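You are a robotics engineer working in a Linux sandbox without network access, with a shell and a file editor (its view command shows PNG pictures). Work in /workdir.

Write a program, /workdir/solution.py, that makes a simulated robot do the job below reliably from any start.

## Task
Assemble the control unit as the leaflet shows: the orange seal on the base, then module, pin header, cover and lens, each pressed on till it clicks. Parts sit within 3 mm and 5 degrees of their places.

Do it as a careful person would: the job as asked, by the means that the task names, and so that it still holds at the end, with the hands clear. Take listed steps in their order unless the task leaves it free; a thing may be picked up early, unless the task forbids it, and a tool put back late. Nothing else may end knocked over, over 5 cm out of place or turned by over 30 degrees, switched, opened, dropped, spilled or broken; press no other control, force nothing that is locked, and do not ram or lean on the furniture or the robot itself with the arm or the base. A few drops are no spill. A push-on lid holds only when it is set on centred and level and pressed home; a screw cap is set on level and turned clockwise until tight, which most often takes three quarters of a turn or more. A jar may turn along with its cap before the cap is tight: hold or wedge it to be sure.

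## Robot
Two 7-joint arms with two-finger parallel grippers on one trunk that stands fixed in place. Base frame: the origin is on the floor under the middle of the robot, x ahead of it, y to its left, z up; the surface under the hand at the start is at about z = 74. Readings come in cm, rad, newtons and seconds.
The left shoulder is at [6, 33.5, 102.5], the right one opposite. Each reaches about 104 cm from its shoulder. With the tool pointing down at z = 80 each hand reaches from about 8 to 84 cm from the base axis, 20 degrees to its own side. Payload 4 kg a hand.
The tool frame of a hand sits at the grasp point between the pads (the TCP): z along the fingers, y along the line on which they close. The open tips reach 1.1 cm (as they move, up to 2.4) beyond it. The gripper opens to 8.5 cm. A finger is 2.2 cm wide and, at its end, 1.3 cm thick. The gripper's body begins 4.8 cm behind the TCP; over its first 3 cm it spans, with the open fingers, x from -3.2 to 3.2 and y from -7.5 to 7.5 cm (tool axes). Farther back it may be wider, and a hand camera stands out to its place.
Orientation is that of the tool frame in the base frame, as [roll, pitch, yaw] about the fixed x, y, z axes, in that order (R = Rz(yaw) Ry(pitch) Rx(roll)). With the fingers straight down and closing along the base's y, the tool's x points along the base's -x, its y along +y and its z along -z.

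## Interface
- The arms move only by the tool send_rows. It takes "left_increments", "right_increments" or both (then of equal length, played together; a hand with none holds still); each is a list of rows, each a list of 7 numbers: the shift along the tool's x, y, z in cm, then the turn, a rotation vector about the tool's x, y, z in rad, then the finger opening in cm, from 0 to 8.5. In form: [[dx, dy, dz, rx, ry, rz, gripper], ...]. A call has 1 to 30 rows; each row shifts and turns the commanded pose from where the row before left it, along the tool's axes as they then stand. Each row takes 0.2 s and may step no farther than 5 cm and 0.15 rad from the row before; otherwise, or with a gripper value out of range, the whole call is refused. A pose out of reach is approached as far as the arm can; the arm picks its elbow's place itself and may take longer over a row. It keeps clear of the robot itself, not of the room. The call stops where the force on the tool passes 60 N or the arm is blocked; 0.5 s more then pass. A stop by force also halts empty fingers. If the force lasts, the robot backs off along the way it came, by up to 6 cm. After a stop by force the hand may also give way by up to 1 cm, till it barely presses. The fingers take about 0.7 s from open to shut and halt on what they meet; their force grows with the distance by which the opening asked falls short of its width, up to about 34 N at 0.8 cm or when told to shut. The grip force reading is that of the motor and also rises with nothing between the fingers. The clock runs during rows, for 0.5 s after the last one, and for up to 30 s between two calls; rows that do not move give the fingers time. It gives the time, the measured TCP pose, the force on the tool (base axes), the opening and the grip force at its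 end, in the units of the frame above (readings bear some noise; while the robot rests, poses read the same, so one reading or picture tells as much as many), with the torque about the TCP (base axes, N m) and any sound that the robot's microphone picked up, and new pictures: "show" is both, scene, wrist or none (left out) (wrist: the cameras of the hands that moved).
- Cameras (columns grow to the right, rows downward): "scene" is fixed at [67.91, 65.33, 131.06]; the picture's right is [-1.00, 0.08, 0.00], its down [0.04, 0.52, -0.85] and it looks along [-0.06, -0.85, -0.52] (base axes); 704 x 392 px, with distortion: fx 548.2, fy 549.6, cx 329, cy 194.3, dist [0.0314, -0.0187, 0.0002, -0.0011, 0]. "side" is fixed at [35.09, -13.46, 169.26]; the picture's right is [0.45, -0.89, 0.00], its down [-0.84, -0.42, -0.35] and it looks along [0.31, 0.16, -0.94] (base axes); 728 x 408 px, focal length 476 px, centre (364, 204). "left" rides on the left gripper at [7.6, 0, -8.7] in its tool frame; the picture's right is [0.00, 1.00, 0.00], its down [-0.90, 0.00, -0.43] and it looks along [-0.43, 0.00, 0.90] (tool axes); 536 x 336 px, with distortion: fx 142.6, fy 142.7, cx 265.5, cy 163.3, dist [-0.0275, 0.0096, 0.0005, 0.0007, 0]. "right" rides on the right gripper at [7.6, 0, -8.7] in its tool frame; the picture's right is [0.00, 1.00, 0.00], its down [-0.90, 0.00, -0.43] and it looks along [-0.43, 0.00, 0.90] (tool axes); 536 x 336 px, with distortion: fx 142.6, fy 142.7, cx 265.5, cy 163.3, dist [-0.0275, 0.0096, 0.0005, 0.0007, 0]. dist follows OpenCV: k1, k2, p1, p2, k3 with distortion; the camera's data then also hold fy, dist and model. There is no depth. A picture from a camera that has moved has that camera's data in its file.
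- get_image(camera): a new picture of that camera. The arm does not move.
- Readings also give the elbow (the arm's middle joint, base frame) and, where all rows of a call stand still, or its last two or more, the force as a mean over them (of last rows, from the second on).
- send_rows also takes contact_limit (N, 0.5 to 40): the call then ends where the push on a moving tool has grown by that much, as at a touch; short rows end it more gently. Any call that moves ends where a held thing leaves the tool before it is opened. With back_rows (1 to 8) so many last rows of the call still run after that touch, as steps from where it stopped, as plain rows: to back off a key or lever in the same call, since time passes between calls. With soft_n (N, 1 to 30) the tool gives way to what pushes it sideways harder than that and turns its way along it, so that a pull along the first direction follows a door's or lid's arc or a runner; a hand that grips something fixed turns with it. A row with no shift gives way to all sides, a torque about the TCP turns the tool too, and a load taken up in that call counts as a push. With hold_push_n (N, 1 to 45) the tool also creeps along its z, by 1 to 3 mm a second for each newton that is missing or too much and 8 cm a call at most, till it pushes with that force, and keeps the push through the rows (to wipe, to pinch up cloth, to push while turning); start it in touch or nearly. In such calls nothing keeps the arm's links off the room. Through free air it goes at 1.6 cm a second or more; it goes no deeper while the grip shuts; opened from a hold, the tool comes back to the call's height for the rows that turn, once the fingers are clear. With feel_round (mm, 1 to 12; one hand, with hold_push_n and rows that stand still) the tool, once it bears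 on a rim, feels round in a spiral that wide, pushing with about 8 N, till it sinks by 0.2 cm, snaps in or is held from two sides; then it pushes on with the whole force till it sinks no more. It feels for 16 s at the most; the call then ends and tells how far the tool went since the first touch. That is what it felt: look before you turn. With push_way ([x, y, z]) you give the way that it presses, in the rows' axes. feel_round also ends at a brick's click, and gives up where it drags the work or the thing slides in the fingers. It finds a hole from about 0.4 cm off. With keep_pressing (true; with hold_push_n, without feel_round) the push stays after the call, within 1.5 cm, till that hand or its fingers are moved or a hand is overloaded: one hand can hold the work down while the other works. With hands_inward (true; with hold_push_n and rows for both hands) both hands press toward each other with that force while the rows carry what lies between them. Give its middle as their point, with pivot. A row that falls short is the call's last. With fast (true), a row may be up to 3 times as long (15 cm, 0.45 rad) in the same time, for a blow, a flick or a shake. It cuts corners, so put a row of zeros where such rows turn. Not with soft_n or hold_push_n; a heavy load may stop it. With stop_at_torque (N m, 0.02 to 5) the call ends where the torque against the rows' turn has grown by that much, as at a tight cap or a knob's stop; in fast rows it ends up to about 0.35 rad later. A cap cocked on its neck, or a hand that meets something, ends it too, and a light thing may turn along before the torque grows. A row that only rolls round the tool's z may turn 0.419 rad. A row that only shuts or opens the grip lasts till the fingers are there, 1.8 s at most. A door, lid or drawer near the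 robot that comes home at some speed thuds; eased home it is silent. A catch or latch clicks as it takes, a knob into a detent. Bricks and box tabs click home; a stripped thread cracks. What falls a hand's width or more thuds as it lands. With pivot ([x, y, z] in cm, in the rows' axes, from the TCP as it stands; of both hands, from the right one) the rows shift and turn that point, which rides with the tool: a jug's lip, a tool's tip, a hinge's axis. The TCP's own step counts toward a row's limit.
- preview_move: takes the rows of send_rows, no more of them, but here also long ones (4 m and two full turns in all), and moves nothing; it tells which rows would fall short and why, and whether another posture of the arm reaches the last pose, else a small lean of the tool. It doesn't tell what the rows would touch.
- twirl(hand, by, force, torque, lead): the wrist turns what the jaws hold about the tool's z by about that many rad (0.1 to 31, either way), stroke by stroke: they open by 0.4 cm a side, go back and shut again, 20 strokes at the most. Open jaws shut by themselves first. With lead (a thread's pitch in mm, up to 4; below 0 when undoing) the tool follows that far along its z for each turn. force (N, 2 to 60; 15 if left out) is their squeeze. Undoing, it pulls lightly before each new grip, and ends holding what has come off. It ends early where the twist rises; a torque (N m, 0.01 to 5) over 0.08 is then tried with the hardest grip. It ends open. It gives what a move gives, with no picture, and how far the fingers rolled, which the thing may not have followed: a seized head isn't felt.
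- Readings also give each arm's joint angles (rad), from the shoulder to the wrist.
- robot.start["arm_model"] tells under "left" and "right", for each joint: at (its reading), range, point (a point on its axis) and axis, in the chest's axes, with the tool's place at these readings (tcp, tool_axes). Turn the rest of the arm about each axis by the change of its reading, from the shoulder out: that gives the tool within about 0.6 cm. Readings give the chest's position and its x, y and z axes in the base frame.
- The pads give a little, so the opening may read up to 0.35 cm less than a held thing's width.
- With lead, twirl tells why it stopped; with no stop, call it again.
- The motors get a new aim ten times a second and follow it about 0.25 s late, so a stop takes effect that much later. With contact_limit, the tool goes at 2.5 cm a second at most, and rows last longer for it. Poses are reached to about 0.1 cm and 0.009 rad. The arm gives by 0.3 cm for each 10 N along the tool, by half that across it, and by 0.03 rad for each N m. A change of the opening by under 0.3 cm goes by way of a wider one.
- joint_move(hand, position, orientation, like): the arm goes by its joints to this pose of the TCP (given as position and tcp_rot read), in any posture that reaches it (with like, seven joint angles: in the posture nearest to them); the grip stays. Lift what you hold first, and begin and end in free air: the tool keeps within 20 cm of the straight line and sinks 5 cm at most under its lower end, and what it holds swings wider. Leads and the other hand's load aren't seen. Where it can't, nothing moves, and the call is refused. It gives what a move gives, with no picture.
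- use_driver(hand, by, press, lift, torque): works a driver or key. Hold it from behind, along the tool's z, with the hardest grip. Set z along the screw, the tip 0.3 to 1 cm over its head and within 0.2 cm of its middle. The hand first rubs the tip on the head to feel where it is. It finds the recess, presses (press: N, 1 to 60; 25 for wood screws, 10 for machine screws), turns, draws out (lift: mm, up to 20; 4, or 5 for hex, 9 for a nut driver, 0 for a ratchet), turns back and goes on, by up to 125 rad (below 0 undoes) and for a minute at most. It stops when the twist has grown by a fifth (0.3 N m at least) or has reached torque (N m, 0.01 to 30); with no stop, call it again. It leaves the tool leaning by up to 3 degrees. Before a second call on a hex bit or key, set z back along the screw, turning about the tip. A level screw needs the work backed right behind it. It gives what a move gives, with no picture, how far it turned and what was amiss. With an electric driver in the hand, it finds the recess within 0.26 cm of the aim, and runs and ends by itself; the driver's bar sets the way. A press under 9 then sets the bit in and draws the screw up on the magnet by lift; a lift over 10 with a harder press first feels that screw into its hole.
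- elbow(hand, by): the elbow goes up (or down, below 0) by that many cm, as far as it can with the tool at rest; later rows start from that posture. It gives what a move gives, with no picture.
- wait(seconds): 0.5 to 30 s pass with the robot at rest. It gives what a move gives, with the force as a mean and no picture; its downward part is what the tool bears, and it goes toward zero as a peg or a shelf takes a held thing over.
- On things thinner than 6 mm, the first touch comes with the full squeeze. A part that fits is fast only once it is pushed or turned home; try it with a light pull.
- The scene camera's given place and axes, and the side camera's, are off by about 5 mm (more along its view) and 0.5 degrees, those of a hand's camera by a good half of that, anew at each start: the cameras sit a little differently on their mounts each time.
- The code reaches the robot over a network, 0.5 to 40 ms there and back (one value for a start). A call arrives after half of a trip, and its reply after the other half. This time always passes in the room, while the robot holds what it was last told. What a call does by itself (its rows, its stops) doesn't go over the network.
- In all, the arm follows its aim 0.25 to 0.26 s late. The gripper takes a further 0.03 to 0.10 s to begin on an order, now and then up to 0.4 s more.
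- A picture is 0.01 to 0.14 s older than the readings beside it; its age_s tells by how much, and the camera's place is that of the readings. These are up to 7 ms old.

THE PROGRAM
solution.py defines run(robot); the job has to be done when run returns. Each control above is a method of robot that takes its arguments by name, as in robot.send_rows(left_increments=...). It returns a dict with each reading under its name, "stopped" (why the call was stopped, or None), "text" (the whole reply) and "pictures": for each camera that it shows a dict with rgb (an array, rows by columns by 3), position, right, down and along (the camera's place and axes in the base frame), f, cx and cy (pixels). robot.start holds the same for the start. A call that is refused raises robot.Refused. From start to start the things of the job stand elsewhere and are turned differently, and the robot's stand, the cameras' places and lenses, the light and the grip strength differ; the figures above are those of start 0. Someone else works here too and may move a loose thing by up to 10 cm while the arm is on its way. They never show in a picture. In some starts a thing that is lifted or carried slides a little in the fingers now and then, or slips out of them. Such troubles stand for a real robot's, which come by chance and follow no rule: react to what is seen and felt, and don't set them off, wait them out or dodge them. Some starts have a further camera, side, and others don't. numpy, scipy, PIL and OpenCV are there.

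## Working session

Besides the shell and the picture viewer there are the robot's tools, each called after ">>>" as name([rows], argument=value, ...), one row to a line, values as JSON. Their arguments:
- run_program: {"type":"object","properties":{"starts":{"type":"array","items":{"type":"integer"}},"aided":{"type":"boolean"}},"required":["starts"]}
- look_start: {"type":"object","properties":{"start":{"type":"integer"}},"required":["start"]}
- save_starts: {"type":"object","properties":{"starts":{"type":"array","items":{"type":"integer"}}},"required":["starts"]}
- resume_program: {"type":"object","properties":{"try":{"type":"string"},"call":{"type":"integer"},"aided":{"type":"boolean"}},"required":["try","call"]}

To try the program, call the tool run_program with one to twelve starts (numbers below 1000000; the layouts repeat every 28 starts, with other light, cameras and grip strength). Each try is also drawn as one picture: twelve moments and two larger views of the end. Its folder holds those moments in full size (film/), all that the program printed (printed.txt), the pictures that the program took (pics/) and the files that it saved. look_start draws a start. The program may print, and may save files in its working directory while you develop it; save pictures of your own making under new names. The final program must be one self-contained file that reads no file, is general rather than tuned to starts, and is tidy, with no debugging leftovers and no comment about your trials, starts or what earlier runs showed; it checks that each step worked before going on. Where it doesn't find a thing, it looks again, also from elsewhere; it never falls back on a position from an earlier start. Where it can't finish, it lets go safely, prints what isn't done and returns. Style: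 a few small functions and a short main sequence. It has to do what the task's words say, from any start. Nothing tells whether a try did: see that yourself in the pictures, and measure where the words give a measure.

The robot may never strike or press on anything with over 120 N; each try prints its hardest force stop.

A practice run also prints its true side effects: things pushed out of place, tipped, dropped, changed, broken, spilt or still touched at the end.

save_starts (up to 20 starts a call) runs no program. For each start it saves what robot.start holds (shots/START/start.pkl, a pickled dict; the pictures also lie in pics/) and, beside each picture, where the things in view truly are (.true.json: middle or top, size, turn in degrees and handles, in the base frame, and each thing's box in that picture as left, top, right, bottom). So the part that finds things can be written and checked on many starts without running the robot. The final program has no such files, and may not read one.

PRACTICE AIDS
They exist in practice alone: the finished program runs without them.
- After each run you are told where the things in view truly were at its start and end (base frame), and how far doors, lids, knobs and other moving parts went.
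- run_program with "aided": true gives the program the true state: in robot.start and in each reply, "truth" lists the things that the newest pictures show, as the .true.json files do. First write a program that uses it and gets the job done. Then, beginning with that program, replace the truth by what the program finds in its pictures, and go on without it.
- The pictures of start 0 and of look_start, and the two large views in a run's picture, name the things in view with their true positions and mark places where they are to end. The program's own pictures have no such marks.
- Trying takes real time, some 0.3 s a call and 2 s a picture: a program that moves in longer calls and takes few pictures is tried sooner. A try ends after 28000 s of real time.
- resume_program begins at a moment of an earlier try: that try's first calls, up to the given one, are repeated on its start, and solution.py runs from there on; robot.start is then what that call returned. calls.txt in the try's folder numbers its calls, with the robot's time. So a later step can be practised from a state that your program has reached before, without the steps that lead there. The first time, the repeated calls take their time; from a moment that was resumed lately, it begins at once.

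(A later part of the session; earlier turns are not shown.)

>>> run_program(starts=[7000,7001,7002,7003,7004,7005,7006,7007,7008,7009,7010,7011])

```text
start 7000: the program ran to its end; ended at 513 s after 344 calls; force stops 0; side effects: none; picture: runs/054_start7000/film.png
truly, at the start (base frame, cm): housing base middle [56.0, -11.0, 74.7], turned -93.0 degrees; frame seal middle [50.5, 2.8, 74.2], turned 130.0 degrees; driver module middle [65.2, 2.8, 74.8], turned 156.0 degrees; pin header middle [60.0, 15.6, 76.8], turned 126.0 degrees; housing cover middle [71.9, -7.7, 75.5], turned 113.0 degrees; signal lens middle [49.1, -7.5, 74.8], turned -137.0 degrees; seal rest middle [56.5, 13.0, 74.5], turned -90.0 degrees; header stand middle [68.5, 14.0, 74.6], turned -90.0 degrees; lens stand middle [69.5, -24.0, 74.6], turned -90.0 degrees
truly, at the end (base frame, cm): housing base middle [55.7, -11.4, 74.7], turned -94.0 degrees; frame seal middle [55.7, -11.4, 74.7], turned 86.0 degrees; driver module middle [55.8, -10.2, 76.0], turned -94.0 degrees; pin header middle [55.6, -14.1, 76.8], turned -93.0 degrees; housing cover middle [55.7, -11.4, 76.4], turned -93.0 degrees; signal lens middle [55.8, -9.9, 78.2], turned 126.0 degrees
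The control unit is assembled.

start 7001: the program ran to its end; ended at 702 s after 467 calls; force stops 0; side effects: none; picture: runs/054_start7001/film.png
truly, at the start (base frame, cm): housing base middle [56.8, -9.0, 74.7], turned -112.0 degrees; frame seal middle [59.3, 22.5, 74.9], turned -87.0 degrees; driver module middle [63.3, 4.7, 74.8], turned -54.0 degrees; pin header middle [73.2, 2.5, 75.8], turned -35.0 degrees; housing cover middle [48.2, 7.1, 75.5], turned -139.0 degrees; signal lens middle [68.4, -5.3, 74.8], turned 40.0 degrees; seal rest middle [55.7, 24.7, 74.5], turned -96.0 degrees; header stand middle [68.5, 24.0, 74.6], turned -90.0 degrees; lens stand middle [69.5, -14.0, 74.6], turned -90.0 degrees
truly, at the end (base frame, cm): housing base middle [56.5, -9.1, 74.7], turned -113.0 degrees; frame seal middle [56.5, -9.1, 74.7], turned -113.0 degrees; driver module middle [57.0, -8.0, 76.0], turned -113.0 degrees; pin header middle [55.5, -11.6, 76.8], turned -113.0 degrees; housing cover middle [56.5, -9.1, 76.4], turned -113.0 degrees; signal lens middle [57.1, -7.7, 78.2], turned -23.0 degrees; seal rest middle [55.7, 24.7, 74.5], turned -96.0 degrees; header stand middle [68.5, 24.0, 74.6], turned -90.0 degrees
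Trying again: the fingers missed the lens.
Trying again: the fingers missed the lens.
The control unit is assembled.

start 7002: the program ran to its end; ended at 757 s after 508 calls; force stops 0; side effects: none; picture: runs/054_start7002/film.png
truly, at the start (base frame, cm): housing base middle [48.8, 6.2, 74.7], turned 42.0 degrees; frame seal middle [67.8, 26.2, 74.5], turned 86.0 degrees; driver module middle [65.3, 16.2, 75.0], turned -89.0 degrees; pin header middle [53.9, -9.1, 75.8], turned -119.0 degrees; housing cover middle [67.6, -30.9, 75.5], turned 52.0 degrees; signal lens middle [66.3, -12.0, 74.8], turned -106.0 degrees; lens stand middle [64.5, -19.0, 74.6], turned -90.0 degrees; seal rest middle [51.5, 18.0, 74.5], turned -90.0 degrees; header stand middle [62.1, 24.3, 74.6], turned -81.0 degrees; control unit leaflet middle [86.6, -11.4, 87.3], turned -95.0 degrees
truly, at the end (base frame, cm): housing base middle [49.0, 6.4, 74.7], turned 42.0 degrees; frame seal middle [49.1, 6.4, 74.7], turned -138.0 degrees; driver module middle [48.1, 5.6, 76.0], turned 42.0 degrees; pin header middle [51.0, 8.2, 76.8], turned -139.0 degrees; housing cover middle [49.0, 6.4, 76.4], turned 42.0 degrees; signal lens middle [47.9, 5.4, 78.2], turned -61.0 degrees; header stand middle [62.1, 24.3, 74.6], turned -81.0 degrees; seal rest middle [51.5, 18.0, 74.5], turned -90.0 degrees; brass stem middle [63.5, -90.5, 77.3], turned -90.0 degrees
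Trying again: the seal has slipped out of the fingers.
Trying again: the cover has slipped out of the fingers.
The control unit is assembled.

start 7003: the program ran to its end; ended at 653 s after 403 calls; force stops 0; side effects: none; picture: runs/054_start7003/film.png
truly, at the start (base frame, cm): housing base middle [45.8, -23.9, 74.7], turned 1.0 degrees; frame seal middle [49.8, 25.7, 74.2], turned 60.0 degrees; driver module middle [49.0, 2.2, 74.8], turned -27.0 degrees; pin header middle [50.4, -4.5, 75.8], turned -6.0 degrees; housing cover middle [57.8, -11.4, 75.5], turned 158.0 degrees; signal lens middle [69.7, -25.7, 74.8], turned 97.0 degrees; seal rest middle [51.5, 13.0, 74.5], turned -90.0 degrees; header stand middle [63.5, 14.0, 74.6], turned -90.0 degrees; lens stand middle [64.5, -24.0, 74.6], turned -90.0 degrees; control unit leaflet middle [89.2, 0.0, 87.3], turned -88.0 degrees
truly, at the end (base frame, cm): housing base middle [58.4, -0.1, 74.7], turned -180.0 degrees; frame seal middle [58.4, -0.1, 74.7], turned 180.0 degrees; driver module middle [59.6, -0.1, 76.0], turned 180.0 degrees; pin header middle [55.7, -0.1, 76.8], turned -1.0 degrees; housing cover middle [58.4, -0.1, 76.4], turned -180.0 degrees; signal lens middle [59.9, -0.1, 78.2], turned 18.0 degrees; lens stand middle [64.5, -24.0, 74.6], turned -90.0 degrees
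Trying again: the base is not to be seen.
The control unit is assembled.

start 7004: the program ran to its end; ended at 569 s after 373 calls; force stops 0; side effects: none; picture: runs/054_start7004/film.png
truly, at the start (base frame, cm): housing base middle [71.0, -6.4, 74.7], turned -118.0 degrees; frame seal middle [57.7, 26.0, 74.2], turned -121.0 degrees; driver module middle [72.2, 5.0, 75.3], turned -10.0 degrees; pin header middle [58.2, -1.5, 75.8], turned 111.0 degrees; housing cover middle [54.5, -28.5, 75.5], turned -47.0 degrees; signal lens middle [57.8, -17.1, 74.8], turned -1.0 degrees; seal rest middle [56.5, 8.0, 74.5], turned -90.0 degrees; header stand middle [68.5, 9.0, 74.6], turned -90.0 degrees; lens stand middle [69.5, -29.0, 74.6], turned -90.0 degrees
truly, at the end (base frame, cm): housing base middle [70.7, -6.7, 74.7], turned -119.0 degrees; frame seal middle [70.7, -6.7, 74.7], turned -119.0 degrees; driver module middle [71.3, -5.6, 76.0], turned -119.0 degrees; pin header middle [69.5, -9.1, 76.8], turned 62.0 degrees; housing cover middle [70.7, -6.7, 76.4], turned -118.0 degrees; signal lens middle [71.5, -5.4, 78.2], turned 62.0 degrees; lens stand middle [69.5, -29.0, 74.6], turned -90.0 degrees
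The control unit is assembled.

start 7005: the program ran to its end; ended at 518 s after 349 calls; force stops 0; side effects: none; picture: runs/054_start7005/film.png
truly, at the start (base frame, cm): housing base middle [49.5, -6.7, 74.7], turned -93.0 degrees; frame seal middle [65.2, 20.4, 74.9], turned 131.0 degrees; driver module middle [64.3, -0.2, 74.8], turned 85.0 degrees; pin header middle [73.3, -5.3, 75.8], turned 83.0 degrees; housing cover middle [55.4, -29.9, 75.5], turned -94.0 degrees; signal lens middle [59.7, -1.7, 74.8], turned 159.0 degrees; seal rest middle [56.5, 18.0, 74.5], turned -90.0 degrees; header stand middle [71.0, 16.5, 74.6], turned -81.0 degrees; lens stand middle [69.5, -19.0, 74.6], turned -90.0 degrees; control unit leaflet middle [90.2, -4.1, 87.3], turned -94.0 degrees
truly, at the end (base frame, cm): housing base middle [49.8, -6.7, 74.7], turned -94.0 degrees; frame seal middle [49.7, -6.6, 74.7], turned 86.0 degrees; driver module middle [49.8, -5.5, 76.0], turned -94.0 degrees; pin header middle [49.6, -9.4, 76.8], turned 85.0 degrees; housing cover middle [49.8, -6.7, 76.4], turned -94.0 degrees; signal lens middle [49.9, -5.2, 78.2], turned 64.0 degrees; seal rest middle [56.5, 18.0, 74.5], turned -90.0 degrees
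The control unit is assembled.

start 7006: the program ran to its end; ended at 479 s after 324 calls; force stops 0; side effects: none; picture: runs/054_start7006/film.png
truly, at the start (base frame, cm): housing base middle [57.9, -5.2, 74.7], turned 177.0 degrees; frame seal middle [58.7, 23.6, 74.2], turned 163.0 degrees; driver module middle [49.3, 11.3, 74.8], turned 91.0 degrees; pin header middle [67.7, -13.2, 75.8], turned -87.0 degrees; housing cover middle [75.3, -4.2, 75.5], turned -133.0 degrees; signal lens middle [54.0, -16.3, 74.8], turned -62.0 degrees; seal rest middle [56.5, 13.0, 74.5], turned -90.0 degrees; header stand middle [68.5, 14.0, 74.6], turned -90.0 degrees; lens stand middle [69.5, -24.0, 74.6], turned -90.0 degrees
truly, at the end (base frame, cm): housing base middle [58.3, -5.0, 74.7], turned 177.0 degrees; frame seal middle [58.4, -5.1, 74.7], turned -3.0 degrees; driver module middle [59.5, -5.1, 76.0], turned 177.0 degrees; pin header middle [55.7, -4.9, 76.8], turned -3.0 degrees; housing cover middle [58.3, -5.0, 76.4], turned 177.0 degrees; signal lens middle [59.8, -5.1, 78.2], turned 121.0 degrees
The control unit is assembled.

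start 7007: the program ran to its end; ended at 524 s after 335 calls; force stops 0; side effects: none; picture: runs/054_start7007/film.png
truly, at the start (base frame, cm): housing base middle [54.6, 8.3, 74.7], turned -11.0 degrees; frame seal middle [69.1, 2.8, 74.2], turned -127.0 degrees; driver module middle [49.3, 18.9, 74.8], turned -135.0 degrees; pin header middle [61.4, -6.9, 75.8], turned 123.0 degrees; housing cover middle [51.4, -18.8, 75.5], turned 37.0 degrees; signal lens middle [59.6, -1.1, 74.8], turned 87.0 degrees; seal rest middle [56.5, 18.0, 74.5], turned -90.0 degrees; header stand middle [68.5, 19.0, 74.6], turned -90.0 degrees; lens stand middle [69.5, -19.0, 74.6], turned -90.0 degrees
truly, at the end (base frame, cm): housing base middle [54.7, 8.4, 74.7], turned -11.0 degrees; frame seal middle [54.7, 8.4, 74.7], turned 168.0 degrees; driver module middle [53.5, 8.6, 76.0], turned -12.0 degrees; pin header middle [57.4, 7.9, 76.8], turned 168.0 degrees; housing cover middle [54.7, 8.4, 76.4], turned -12.0 degrees; signal lens middle [53.3, 8.7, 78.2], turned 69.0 degrees; seal rest middle [56.5, 18.0, 74.5], turned -90.0 degrees
The control unit is assembled.

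start 7008: the program ran to its end; ended at 1082 s after 705 calls; force stops 0; side effects: none; picture: runs/054_start7008/film.png
truly, at the start (base frame, cm): housing base middle [58.6, -24.5, 74.7], turned 10.0 degrees; frame seal middle [60.3, 13.6, 75.1], turned -36.0 degrees; driver module middle [61.3, 28.8, 74.8], turned -139.0 degrees; pin header middle [60.9, -7.8, 75.8], turned -112.0 degrees; housing cover middle [67.5, -5.4, 75.5], turned -99.0 degrees; signal lens middle [74.2, -3.9, 74.8], turned 152.0 degrees; seal rest middle [56.6, 14.5, 74.5], turned -92.0 degrees; lens stand middle [74.5, -24.0, 74.6], turned -90.0 degrees; header stand middle [73.5, 14.0, 74.6], turned -90.0 degrees
truly, at the end (base frame, cm): housing base middle [58.2, -24.5, 74.7], turned 10.0 degrees; frame seal middle [58.2, -24.5, 74.7], turned -170.0 degrees; driver module middle [57.0, -24.7, 76.0], turned 10.0 degrees; pin header middle [60.8, -24.0, 76.8], turned -171.0 degrees; housing cover middle [58.2, -24.5, 76.4], turned 10.0 degrees; signal lens middle [56.7, -24.7, 78.2], turned 78.0 degrees
Trying again: the seal has slipped out of the fingers.
Trying again: the cover does not go home.
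Trying again: the lens has slipped out of the fingers.
Trying again: the lens has slipped out of the fingers.
The control unit is assembled.

start 7009: the program ran to its end; ended at 691 s after 455 calls; force stops 0; side effects: none; picture: runs/054_start7009/film.png
truly, at the start (base frame, cm): housing base middle [52.9, 10.5, 74.7], turned -59.0 degrees; frame seal middle [53.1, 24.8, 74.2], turned -80.0 degrees; driver module middle [64.6, 7.3, 74.8], turned 107.0 degrees; pin header middle [72.9, 40.8, 75.8], turned 112.0 degrees; housing cover middle [77.9, 1.8, 75.5], turned 17.0 degrees; signal lens middle [56.7, -3.8, 74.8], turned -3.0 degrees; seal rest middle [61.5, 28.0, 74.5], turned -90.0 degrees; lens stand middle [74.5, -9.0, 74.6], turned -90.0 degrees; header stand middle [73.5, 29.0, 74.6], turned -90.0 degrees
truly, at the end (base frame, cm): housing base middle [52.9, 10.3, 74.7], turned -59.0 degrees; frame seal middle [52.9, 10.2, 74.7], turned -59.0 degrees; driver module middle [52.2, 11.3, 76.0], turned -59.0 degrees; pin header middle [54.3, 8.0, 76.8], turned 122.0 degrees; housing cover middle [52.9, 10.3, 76.4], turned -58.0 degrees; signal lens middle [52.1, 11.6, 78.2], turned -71.0 degrees; seal rest middle [61.5, 28.0, 74.5], turned -90.0 degrees; brass stem middle [73.5, -80.5, 77.3], turned -90.0 degrees; header stand middle [73.5, 29.0, 74.6], turned -90.0 degrees
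Trying again: the cover does not go home.
The control unit is assembled.

start 7010: the program ran to its end; ended at 772 s after 497 calls; force stops 0; side effects: none; picture: runs/054_start7010/film.png
truly, at the start (base frame, cm): housing base middle [66.5, -1.0, 74.7], turned 166.0 degrees; frame seal middle [53.0, -8.9, 74.2], turned -48.0 degrees; driver module middle [61.7, 28.5, 74.8], turned -174.0 degrees; pin header middle [58.9, 21.3, 75.8], turned 171.0 degrees; housing cover middle [55.8, -24.2, 75.5], turned 168.0 degrees; signal lens middle [61.8, -35.7, 74.8], turned 137.0 degrees; lens stand middle [69.5, -24.0, 74.6], turned -90.0 degrees; seal rest middle [56.5, 13.0, 74.5], turned -90.0 degrees; header stand middle [68.5, 14.0, 74.6], turned -90.0 degrees
truly, at the end (base frame, cm): housing base middle [66.4, -0.9, 74.7], turned 166.0 degrees; frame seal middle [66.4, -0.9, 74.7], turned -14.0 degrees; driver module middle [67.6, -1.2, 76.0], turned 166.0 degrees; pin header middle [63.8, -0.2, 76.8], turned 167.0 degrees; housing cover middle [66.4, -0.9, 76.4], turned 166.0 degrees; signal lens middle [67.9, -1.2, 78.2], turned -57.0 degrees
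Trying again: the header has slipped out of the fingers.
Trying again: something is in the way to the header.
The control unit is assembled.

start 7011: the program ran to its end; ended at 530 s after 354 calls; force stops 0; side effects: none; picture: runs/054_start7011/film.png
truly, at the start (base frame, cm): housing base middle [61.0, 3.6, 74.7], turned -174.0 degrees; frame seal middle [47.7, 7.1, 74.2], turned 118.0 degrees; driver module middle [46.8, 29.6, 74.8], turned -44.0 degrees; pin header middle [69.2, 39.5, 75.8], turned -53.0 degrees; housing cover middle [59.3, -7.0, 75.5], turned 95.0 degrees; signal lens middle [64.1, 15.5, 74.8], turned -63.0 degrees; seal rest middle [56.5, 28.0, 74.5], turned -90.0 degrees; header stand middle [68.5, 29.0, 74.6], turned -90.0 degrees; lens stand middle [69.5, -9.0, 74.6], turned -90.0 degrees; control unit leaflet middle [88.5, 12.9, 87.3], turned -84.0 degrees
truly, at the end (base frame, cm): housing base middle [61.4, 4.1, 74.7], turned -174.0 degrees; frame seal middle [61.3, 4.1, 74.7], turned 6.0 degrees; driver module middle [62.6, 4.2, 76.0], turned -174.0 degrees; pin header middle [58.7, 3.8, 76.8], turned 6.0 degrees; housing cover middle [61.4, 4.1, 76.4], turned -174.0 degrees; signal lens middle [62.9, 4.2, 78.2], turned 125.0 degrees; seal rest middle [56.5, 28.0, 74.5], turned -90.0 degrees; brass stem middle [68.5, -80.5, 77.3], turned -90.0 degrees; header stand middle [68.5, 29.0, 74.6], turned -90.0 degrees; stem stand middle [65.5, -88.0, 74.9], turned -90.0 degrees
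The control unit is assembled.
```

View /workdir/runs/054_start7003/film.png

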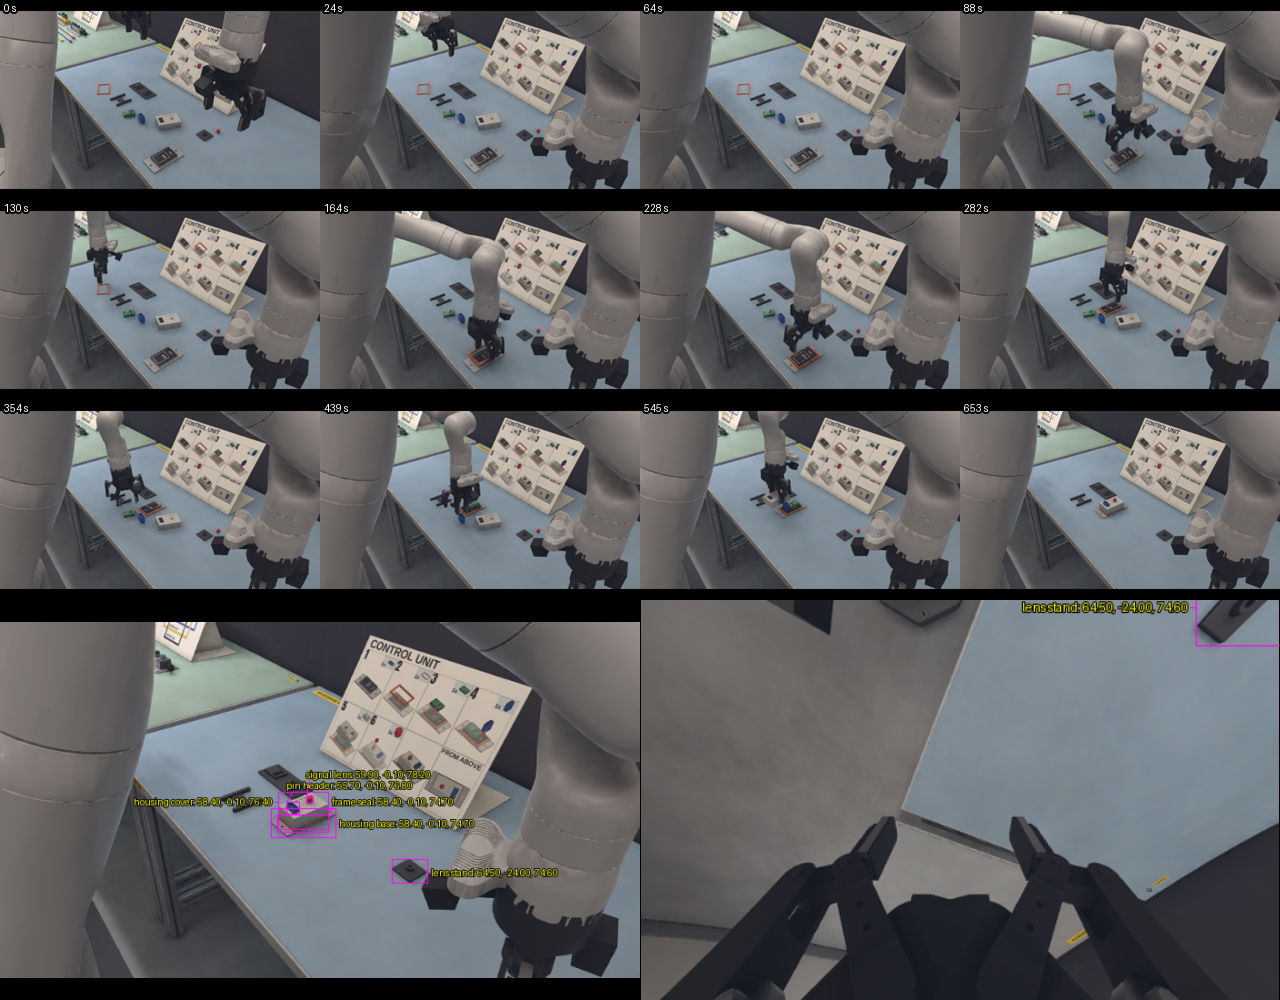

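```bash
cd /workdir && ls runs/054_start7003 runs/054_start7003/pics | head -90; sed -n 1,6p runs/054_start7003/calls.txt | cut -c1-400; wc -l runs/054_start7003/calls.txt
```

```text
runs/054_start7003:
calls.txt
film
film.png
pics
printed.txt
solution.py

runs/054_start7003/pics:
000_left.json
000_left.png
000_right.json
000_right.png
000_scene.json
000_scene.png
000_side.json
000_side.png
002_left.json
002_left.png
004_right.json
004_right.png
015_left.json
015_left.png
019_left.json
019_left.png
022_left.json
022_left.png
027_right.json
027_right.png
031_right.json
031_right.png
034_right.json
034_right.png
040_left.json
040_left.png
050_left.json
050_left.png
054_left.json
054_left.png
057_left.json
057_left.png
062_right.json
062_right.png
066_right.json
066_right.png
069_right.json
069_right.png
074_left.json
074_left.png
078_left.json
078_left.png
081_left.json
081_left.png
086_left.json
086_left.png
099_left.json
099_left.png
121_right.json
121_right.png
124_right.json
124_right.png
128_right.json
128_right.png
131_right.json
131_right.png
134_right.json
134_right.png
138_right.json
138_right.png
143_left.json
143_left.png
147_left.json
147_left.png
150_left.json
150_left.png
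154_left.json
154_left.png
175_left.json
175_left.png
178_left.json
178_left.png
182_left.json
182_left.png
195_right.json
195_right.png
198_right.json
198_right.png
202_right.json
202_right.png
207_left.json
1 0.8 s send_rows
2 0.8 s get_image
3 1.6 s send_rows
4 1.6 s get_image
5 5.8 s send_rows
6 12.3 s send_rows
403 runs/054_start7003/calls.txt
```

```bash
cd /workdir && cat mont.py; cat dev/remeasure.py | head -60; python3 - <<'E'
import cv2,numpy as np
d='runs/054_start7003/pics/'
fs=['121_right','124_right','128_right','131_right','134_right','138_right','143_left','154_left','175_left']
ims=[]
for f in fs:
    im=cv2.imread(d+f+'.png'); h,w=im.shape[:2]
    c=im[40:260,140:400]; c=cv2.resize(c,None,fx=2,fy=2,interpolation=cv2.INTER_CUBIC); cv2.putText(c,f,(5,20),0,.7,(0,255,255),2); ims.append(c)
cv2.imwrite('pics/m7003.png',np.vstack([np.hstack(ims[i:i+3]) for i in (0,3,6)]))
E
```

```text
import sys
from PIL import Image, ImageDraw
def mont(files,out,cols=2,scale=1.0,labels=None,crop=None):
    ims=[Image.open(f).convert('RGB') if isinstance(f,str) else Image.fromarray(f) for f in files]
    if crop: ims=[i.crop(crop) for i in ims]
    ims=[i.resize((int(i.width*scale),int(i.height*scale)),Image.LANCZOS) for i in ims]
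    w=max(i.width for i in ims);h=max(i.height for i in ims)
    rows=(len(ims)+cols-1)//cols
    M=Image.new('RGB',(w*cols,h*rows))
    for k,i in enumerate(ims):
        if labels: ImageDraw.Draw(i).text((3,3),str(labels[k]),fill=(255,255,0))
        M.paste(i,((k%cols)*w,(k//cols)*h))
    M.save(out)
import sys;sys.path.insert(0,'/workdir/dev')
from vis import *
exec(open('/workdir/src/d_bench.py').read())
np.set_printoptions(precision=2,suppress=True,linewidth=170);cv2.setNumThreads(1)
ims=[]
for a in sys.argv[1:]:
    run,k=a.split(':');P,R=rec(run);r=[r for r in R if r['last']==int(k) and r['tag']=='locate'][0]
    part=[p for p in PARTS if p.name==r['part']][0];vs=rviews(P,r);t=P[r['last']]['truth'][NAMES[part.name]]
    b=type('B',(),{})();b.height=r['height'];t0=time.time()
    place,sh=measure(b,part,[part.model],vs,np.array(t['centre'])+(.8,-.5,0),False)
    print(a,part.name,'old',r['shares'],'new',sh,'err',apply(place,HALF[part.name]*UP[None])[0]-t['centre'],'tilt %.1f'%np.degrees(np.arccos(place[2,2])),t['tilt'],'%.0fs'%(time.time()-t0))
    ims+=[show(Patch(v,part.model,place,10),place,3) for v in vs]
mont(ims,'pics/m.png',6)
```

View /workdir/pics/m7003.png

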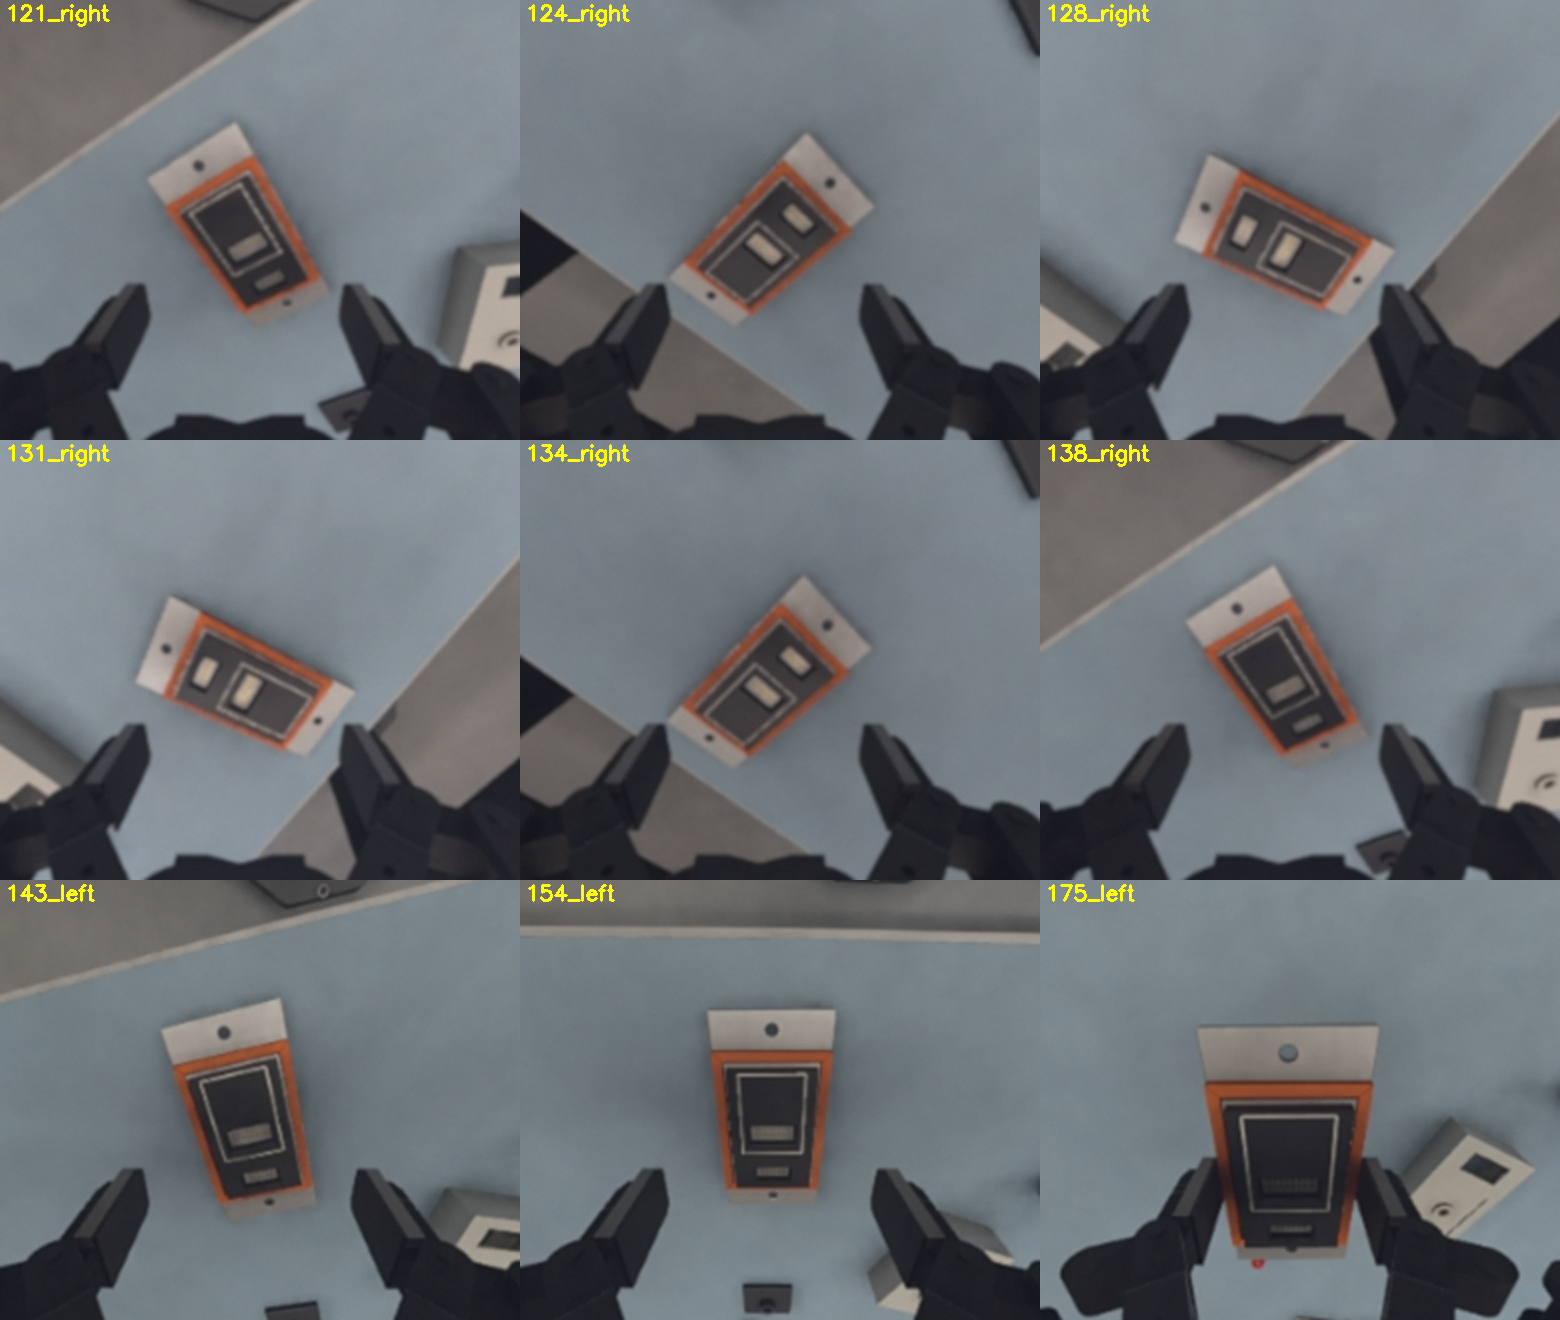

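```bash
cd /workdir && grep -n -A14 "^def sits" old/w9/f_main.py; grep -n -A22 "^def is_home" old/w9/f_main.py; cat dev/sealstat.py; cat dev/devlib.py | sed -n 1,90p; cat dev/r6007.py
```

```text
158:def sits(bench, part):
159-    """Whether the part is seen at its seat; one that has yet to click may stand a little proud."""
160-    locate_unit(bench, maybe=part)
161-    seat, tilt = bench.seat(part), part.tilt / 3
162-    place, shares = best_fit([Belief(part.model, seat, (.3, .3, .3, tilt, tilt, .1))], bench.base_views)
163-    shift, turn = np.linalg.norm(between(seat, place), axis=1) / (3 if part.clicks else 1)
164-    report(bench, 'sits', part, place, shares, bench.base_views, seat)  # DEV
165-    return np.median(shares) > ENOUGH and shift < .2 and turn < .04
166-
167-
168-def press(bench, part):
169-    """Press with closed fingers on a part that stands in its seat."""
170-    top = apply(bench.seat(part), corners(part.model)[:, 2].max() * UP[None])[0]
171-    hand = bench.nearest(top)
172-    tool = hand.facing(top, 1.5, fingertip(0) * UP)
188:def is_home(bench, part):
189-    """Whether a part is heard or seen to be home. While a click is missing, the parts that lie open are pressed."""
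190-    parts = [*bench.fitted, part]
191-    if part.clicks and clicked(bench, parts):
192-        return True
193-    if not sits(bench, part):
194-        return False
195-    for i, other in reversed(list(enumerate(parts))):
196-        if not clicked(bench, parts) and all(abs(later.seat[0] - other.seat[0]) > 2 for later in parts[i + 1:]):
197-            press(bench, other)
198-    return clicked(bench, parts)
199-
200-
201-def bring(bench, part, tried):
202-    """Take a part and press it onto the unit, or set it down where it can be taken better."""
203-    place, views = locate(bench, part, [part.model])
204-    plan = bench.caution < STUCK and choose(bench, part, place, views, [plan for plan in tried if plan.part is part])
205-    if not plan:
206-        shove(bench, part, place, views)
207-        raise Setback(f"the {part.name} could not be taken as it lay")
208-    tried.append(plan)
209-    take(bench, plan, views)
210-    (insert if plan.direct else set_down)(bench, plan.hand)
import glob,re,sys,numpy as np
rows=[]
for f in sorted(glob.glob('runs/*/log.txt')):
    run=f.split('/')[1]
    if int(run[:3])<int(sys.argv[1]): continue
    part=None; hold=False; seq=[]
    L=open(f).read().split('\n')
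    for i,l in enumerate(L):
        s=re.sub(r'\s+',' ',l.strip()).replace('[ ','[').replace(' ]',']')
        if s.startswith('PLAN'):
            part=s.split()[1]; direct='direct True' in s; lean=re.search(r'lean (\S+)',s).group(1); n=0; h=re.search(r'hold (\[.*?\])',s).group(1)
        elif s.startswith('took'): hold=True
        elif s.startswith(('SETBACK','sits')) or s.startswith('locate '+str(part)): hold=False
        elif s.startswith('pushed') and hold and direct:
            n+=1; v=[float(x) for x in re.search(r'\[(.*?)\]',s).group(1).split()]
            rows.append((part,n,run,lean,h,v,s.split(']')[1][:12]))
        elif s.startswith('unwound') and hold: print('UNWOUND with load',run,part)
        elif s.startswith('moved housing base'):
            z=float(re.search(r'-> \[.*?,.*?, (.*?)\]',s).group(1))
            if z>75.2: print('BASE UP',run,part,s)
for p in ('seal','module','header','cover','lens'):
    r=[x for x in rows if x[0]==p]; print(p,'first pushes',sum(x[1]==1 for x in r),'retries',sum(x[1]>1 for x in r))
z=np.array([-x[5][2] for x in rows if x[0]=='seal' and x[1]==1]); print(np.percentile(z,[0,5,25,50,75,90,95,100]))
for i,x in enumerate(rows):
    if x[0]=='seal' and (x[1]>1 or -x[5][2]>.18): print(x)

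# ---- dev only
import pickle, time
np.set_printoptions(precision=2, suppress=True, linewidth=170)
_LOG = open('log.txt', 'w'); _T0 = time.time(); _TRUTH = {}; _PICS = []; _REC = []; _B = []
NAMES = {'base':'housing base','seal':'frame seal','module':'driver module','header':'pin header','cover':'housing cover','lens':'signal lens'}
HALF = {'base':.74,'seal':.2,'module':.9,'header':1.77,'cover':1.48,'lens':.85}
def log(*a): print(*a, file=_LOG, flush=True)
def things(r):
    t = r.get('truth')
    if isinstance(t, dict): t = t.get('things', t)
    return {x['name']: x for x in t} if t else {}
def start(bench, robot):
    _B.append(bench); _TRUTH.update(things(robot.start))
def note(hand):
    r = hand.reply
    extra = [l for l in r['text'].split('\n') if not l.startswith(('left_', 'right_', 'chest', 'time_s')) and 'joints allow' not in l and l.strip()]
    extra = [l.split('; the commanded')[0].replace('the force on the tool changed by as much as was asked', 'touch') for l in extra]
    if extra: log('    >', hand.side, '%.0fs' % r['time_s'], hand.tool[:3, 3], ' | '.join(extra)[:230])
def seen(hand, reply):
    for n, t in things(reply).items():
        o = _TRUTH.get(n)
        if o and np.linalg.norm(np.subtract(o['centre'], t['centre'])) > .6 and not (hand.task and NAMES[hand.task.part.name] == n):
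            log('    moved', n, o['centre'], '->', t['centre'], t['yaw'], t['tilt'])
    _TRUTH.update(things(reply))
    p = dict(reply['pictures'][hand.side]); p['rgb'] = cv2.imencode('.png', p['rgb'])[1]
    _PICS.append(dict(side=hand.side, tool=hand.tool.copy(), pic=p, truth=dict(_TRUTH), opening=hand.opening, grip=hand.grip, q=hand.reply[hand.side + '_joint angles']))
    return reply
def report(bench, tag, part, place, shares, views, expected=None):
    mid = middle_of(part.model, place); yaw = np.degrees(np.arctan2(place[1, 0], place[0, 0])); tilt = np.degrees(np.arccos(np.clip(place[2, 2], -1, 1)))
    s = '%-7s %-6s %s #%d at %s yaw %.0f tilt %.1f share %s' % (tag, part.name, views[0].hand.side[0], len(_PICS) - 1, mid, yaw, tilt, shares)
    t = _TRUTH.get(NAMES[part.name])
    if t:
        per = 360 / part.symmetry
        s += ' | err %s yaw %.0f true tilt %d' % (apply(place, HALF[part.name] * UP[None])[0] - t['centre'], (yaw - t['yaw'] + per / 2) % per - per / 2, t['tilt'])
    if expected is not None:
        d = between(expected, place); s += ' | vs expected %s %s' % (d[0], np.degrees(d[1]).round(1))
    log(s)
    _REC.append(dict(tag=tag, part=part.name, place=place, shares=shares, last=len(_PICS) - 1, n=len(views), mount=views[0].hand.mount.copy(), expected=expected, fitted=len(bench.fitted), height=bench.height))
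def report_plan(cost, plan, place):
    k, g = place @ plan.pick, plan.goal @ plan.hold
    log('PLAN %s cost %.2f %s width %.1f hold %s lean %.0f/%.0f roll %.1f/%.1f direct %s  [%.0fs real]' % (plan.part.name, cost, plan.hand.side, plan.grip.width, plan.hold[:3, 3], np.degrees(np.linalg.norm(lean_of(k))), np.degrees(np.linalg.norm(lean_of(g))), plan.hand.roll(k), plan.hand.roll(g), plan.direct, time.time() - _T0))
def finish(bench):
    log('END real %.0fs cpu %.0fs sim %.0fs pictures %d' % (time.time() - _T0, time.process_time(), max(h.reply['time_s'] for h in bench.hands), len(_PICS)))
    pickle.dump((_PICS, _REC), open('rec.pkl', 'wb'))
import ctypes, glob as _glob
try: ctypes.CDLL(_glob.glob(np.__path__[0] + '.libs/libscipy_openblas*')[0]).scipy_openblas_set_num_threads64_(1)
except Exception as e: log('blas', e)
cv2.setNumThreads(1)
def wrapped(f):
    def run(robot):
        try: f(robot)
        except Exception:
            import traceback; log(traceback.format_exc()); print('DEV CRASH')
        finally:
            if _B: finish(_B[0])
    return run
run = wrapped(run)
def peek(bench, hand):
    if not _TRUTH: return
    seen(hand, hand.robot.get_image(camera=hand.side)); plan = hand.task
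    t, b = _TRUTH[NAMES[plan.part.name]], _TRUTH[NAMES['base']]
    seat = pose(b['centre'], np.radians(b['yaw']) * UP) @ pose(plan.part.seat)
    mine = apply(hand.tool @ np.linalg.inv(plan.hold), HALF[plan.part.name] * UP[None])[0]; per = 360 / plan.part.symmetry
    log('  truly off', apply(np.linalg.inv(seat), np.array([t['centre']]))[0, :2], 'slid %.2f' % (mine[2] - t['centre'][2]), 'tilt', t['tilt'], 'yaw %.0f' % ((t['yaw'] - b['yaw'] + per / 2) % per - per / 2))
import json, sys, numpy as np, cv2
sys.path.insert(0,'/workdir')
import importlib.util
spec=importlib.util.spec_from_file_location('S', sys.argv[1] if len(sys.argv)>1 else '/workdir/old/tidy3.py'); S=importlib.util.module_from_spec(spec); sys.modules['S']=S; spec.loader.exec_module(S)
np.set_printoptions(precision=2, suppress=True, linewidth=170)
D='/workdir/runs/048_start6007/pics/'
CAM=np.eye(4); CAM[:3,3]=(7.6,0,-8.7); CAM[:3,:3]=np.c_[[0,1,0],[-.903,0,-.43],[-.43,0,.903]]
class R:
    def get_image(s,camera): return {'pictures':{camera:s.pic}}
class H:
    side='right'; mount=np.eye(4); balance=1; grip=8.5; robot=R(); task=None
    def stay(s): pass
h=H()
def view(n):
    j=json.load(open(D+f'{n:03d}_right.json')); j['rgb']=cv2.imread(D+f'{n:03d}_right.png')[...,::-1].copy()
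    h.robot.pic=j; g=S.pose(j['position']); g[:3,:3]=np.c_[j['right'],j['down'],j['along']]
    h.tool=g@np.linalg.inv(CAM)
    return S.hand_view(h)
class B: height=74.0
b=B()
def show(tag,part,place,shares):
    print(tag,S.middle_of(part.model,place),'axis',place[:3,2],'tilt %.0f'%np.degrees(np.arccos(place[2,2])),'low %.2f'%(S.apply(place,S.corners(part.model))[:,2].min()),shares)
if __name__=='__main__':
    vs=[view(n) for n in (57,61,65)]
    place,sh=S.measure(b,S.HOUSING,[S.BASE],vs,np.array([56.5,-4.5,74]),True); show('base',S.HOUSING,place,sh); print(S.between(np.eye(4),h.mount))
    L=S.PARTS[-1]
    for ns in ((676,679,682,687),(722,725,728,732),(857,860,863,867),(985,988,991,995)):
        vs=[view(n) for n in ns]
        pt=np.array([62.5,-1,74.])
        bel=S.as_usual(L,L.model,vs[:3],pt)
        p,sh=S.best_fit(bel,vs[:3]); show('usual',L,p,sh)
        p2,sh=S.best_fit(S.as_fallen(L,vs[:3],pt),vs[:3]); show('fallen',L,p2,sh)
        p,sh=S.measure(b,L,[L.model],vs[:3],pt,False); show('measure',L,p,sh)
        p=S.lay(b,L,p)
        p,sh=S.best_fit([S.Belief(L.model,p,(.2,.2,.2,.03,.03,.05))],vs); show('again',L,p,sh)
        print('tool',h.tool[:3,3],h.tool[:3,2],h.tool[:3,1])
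```

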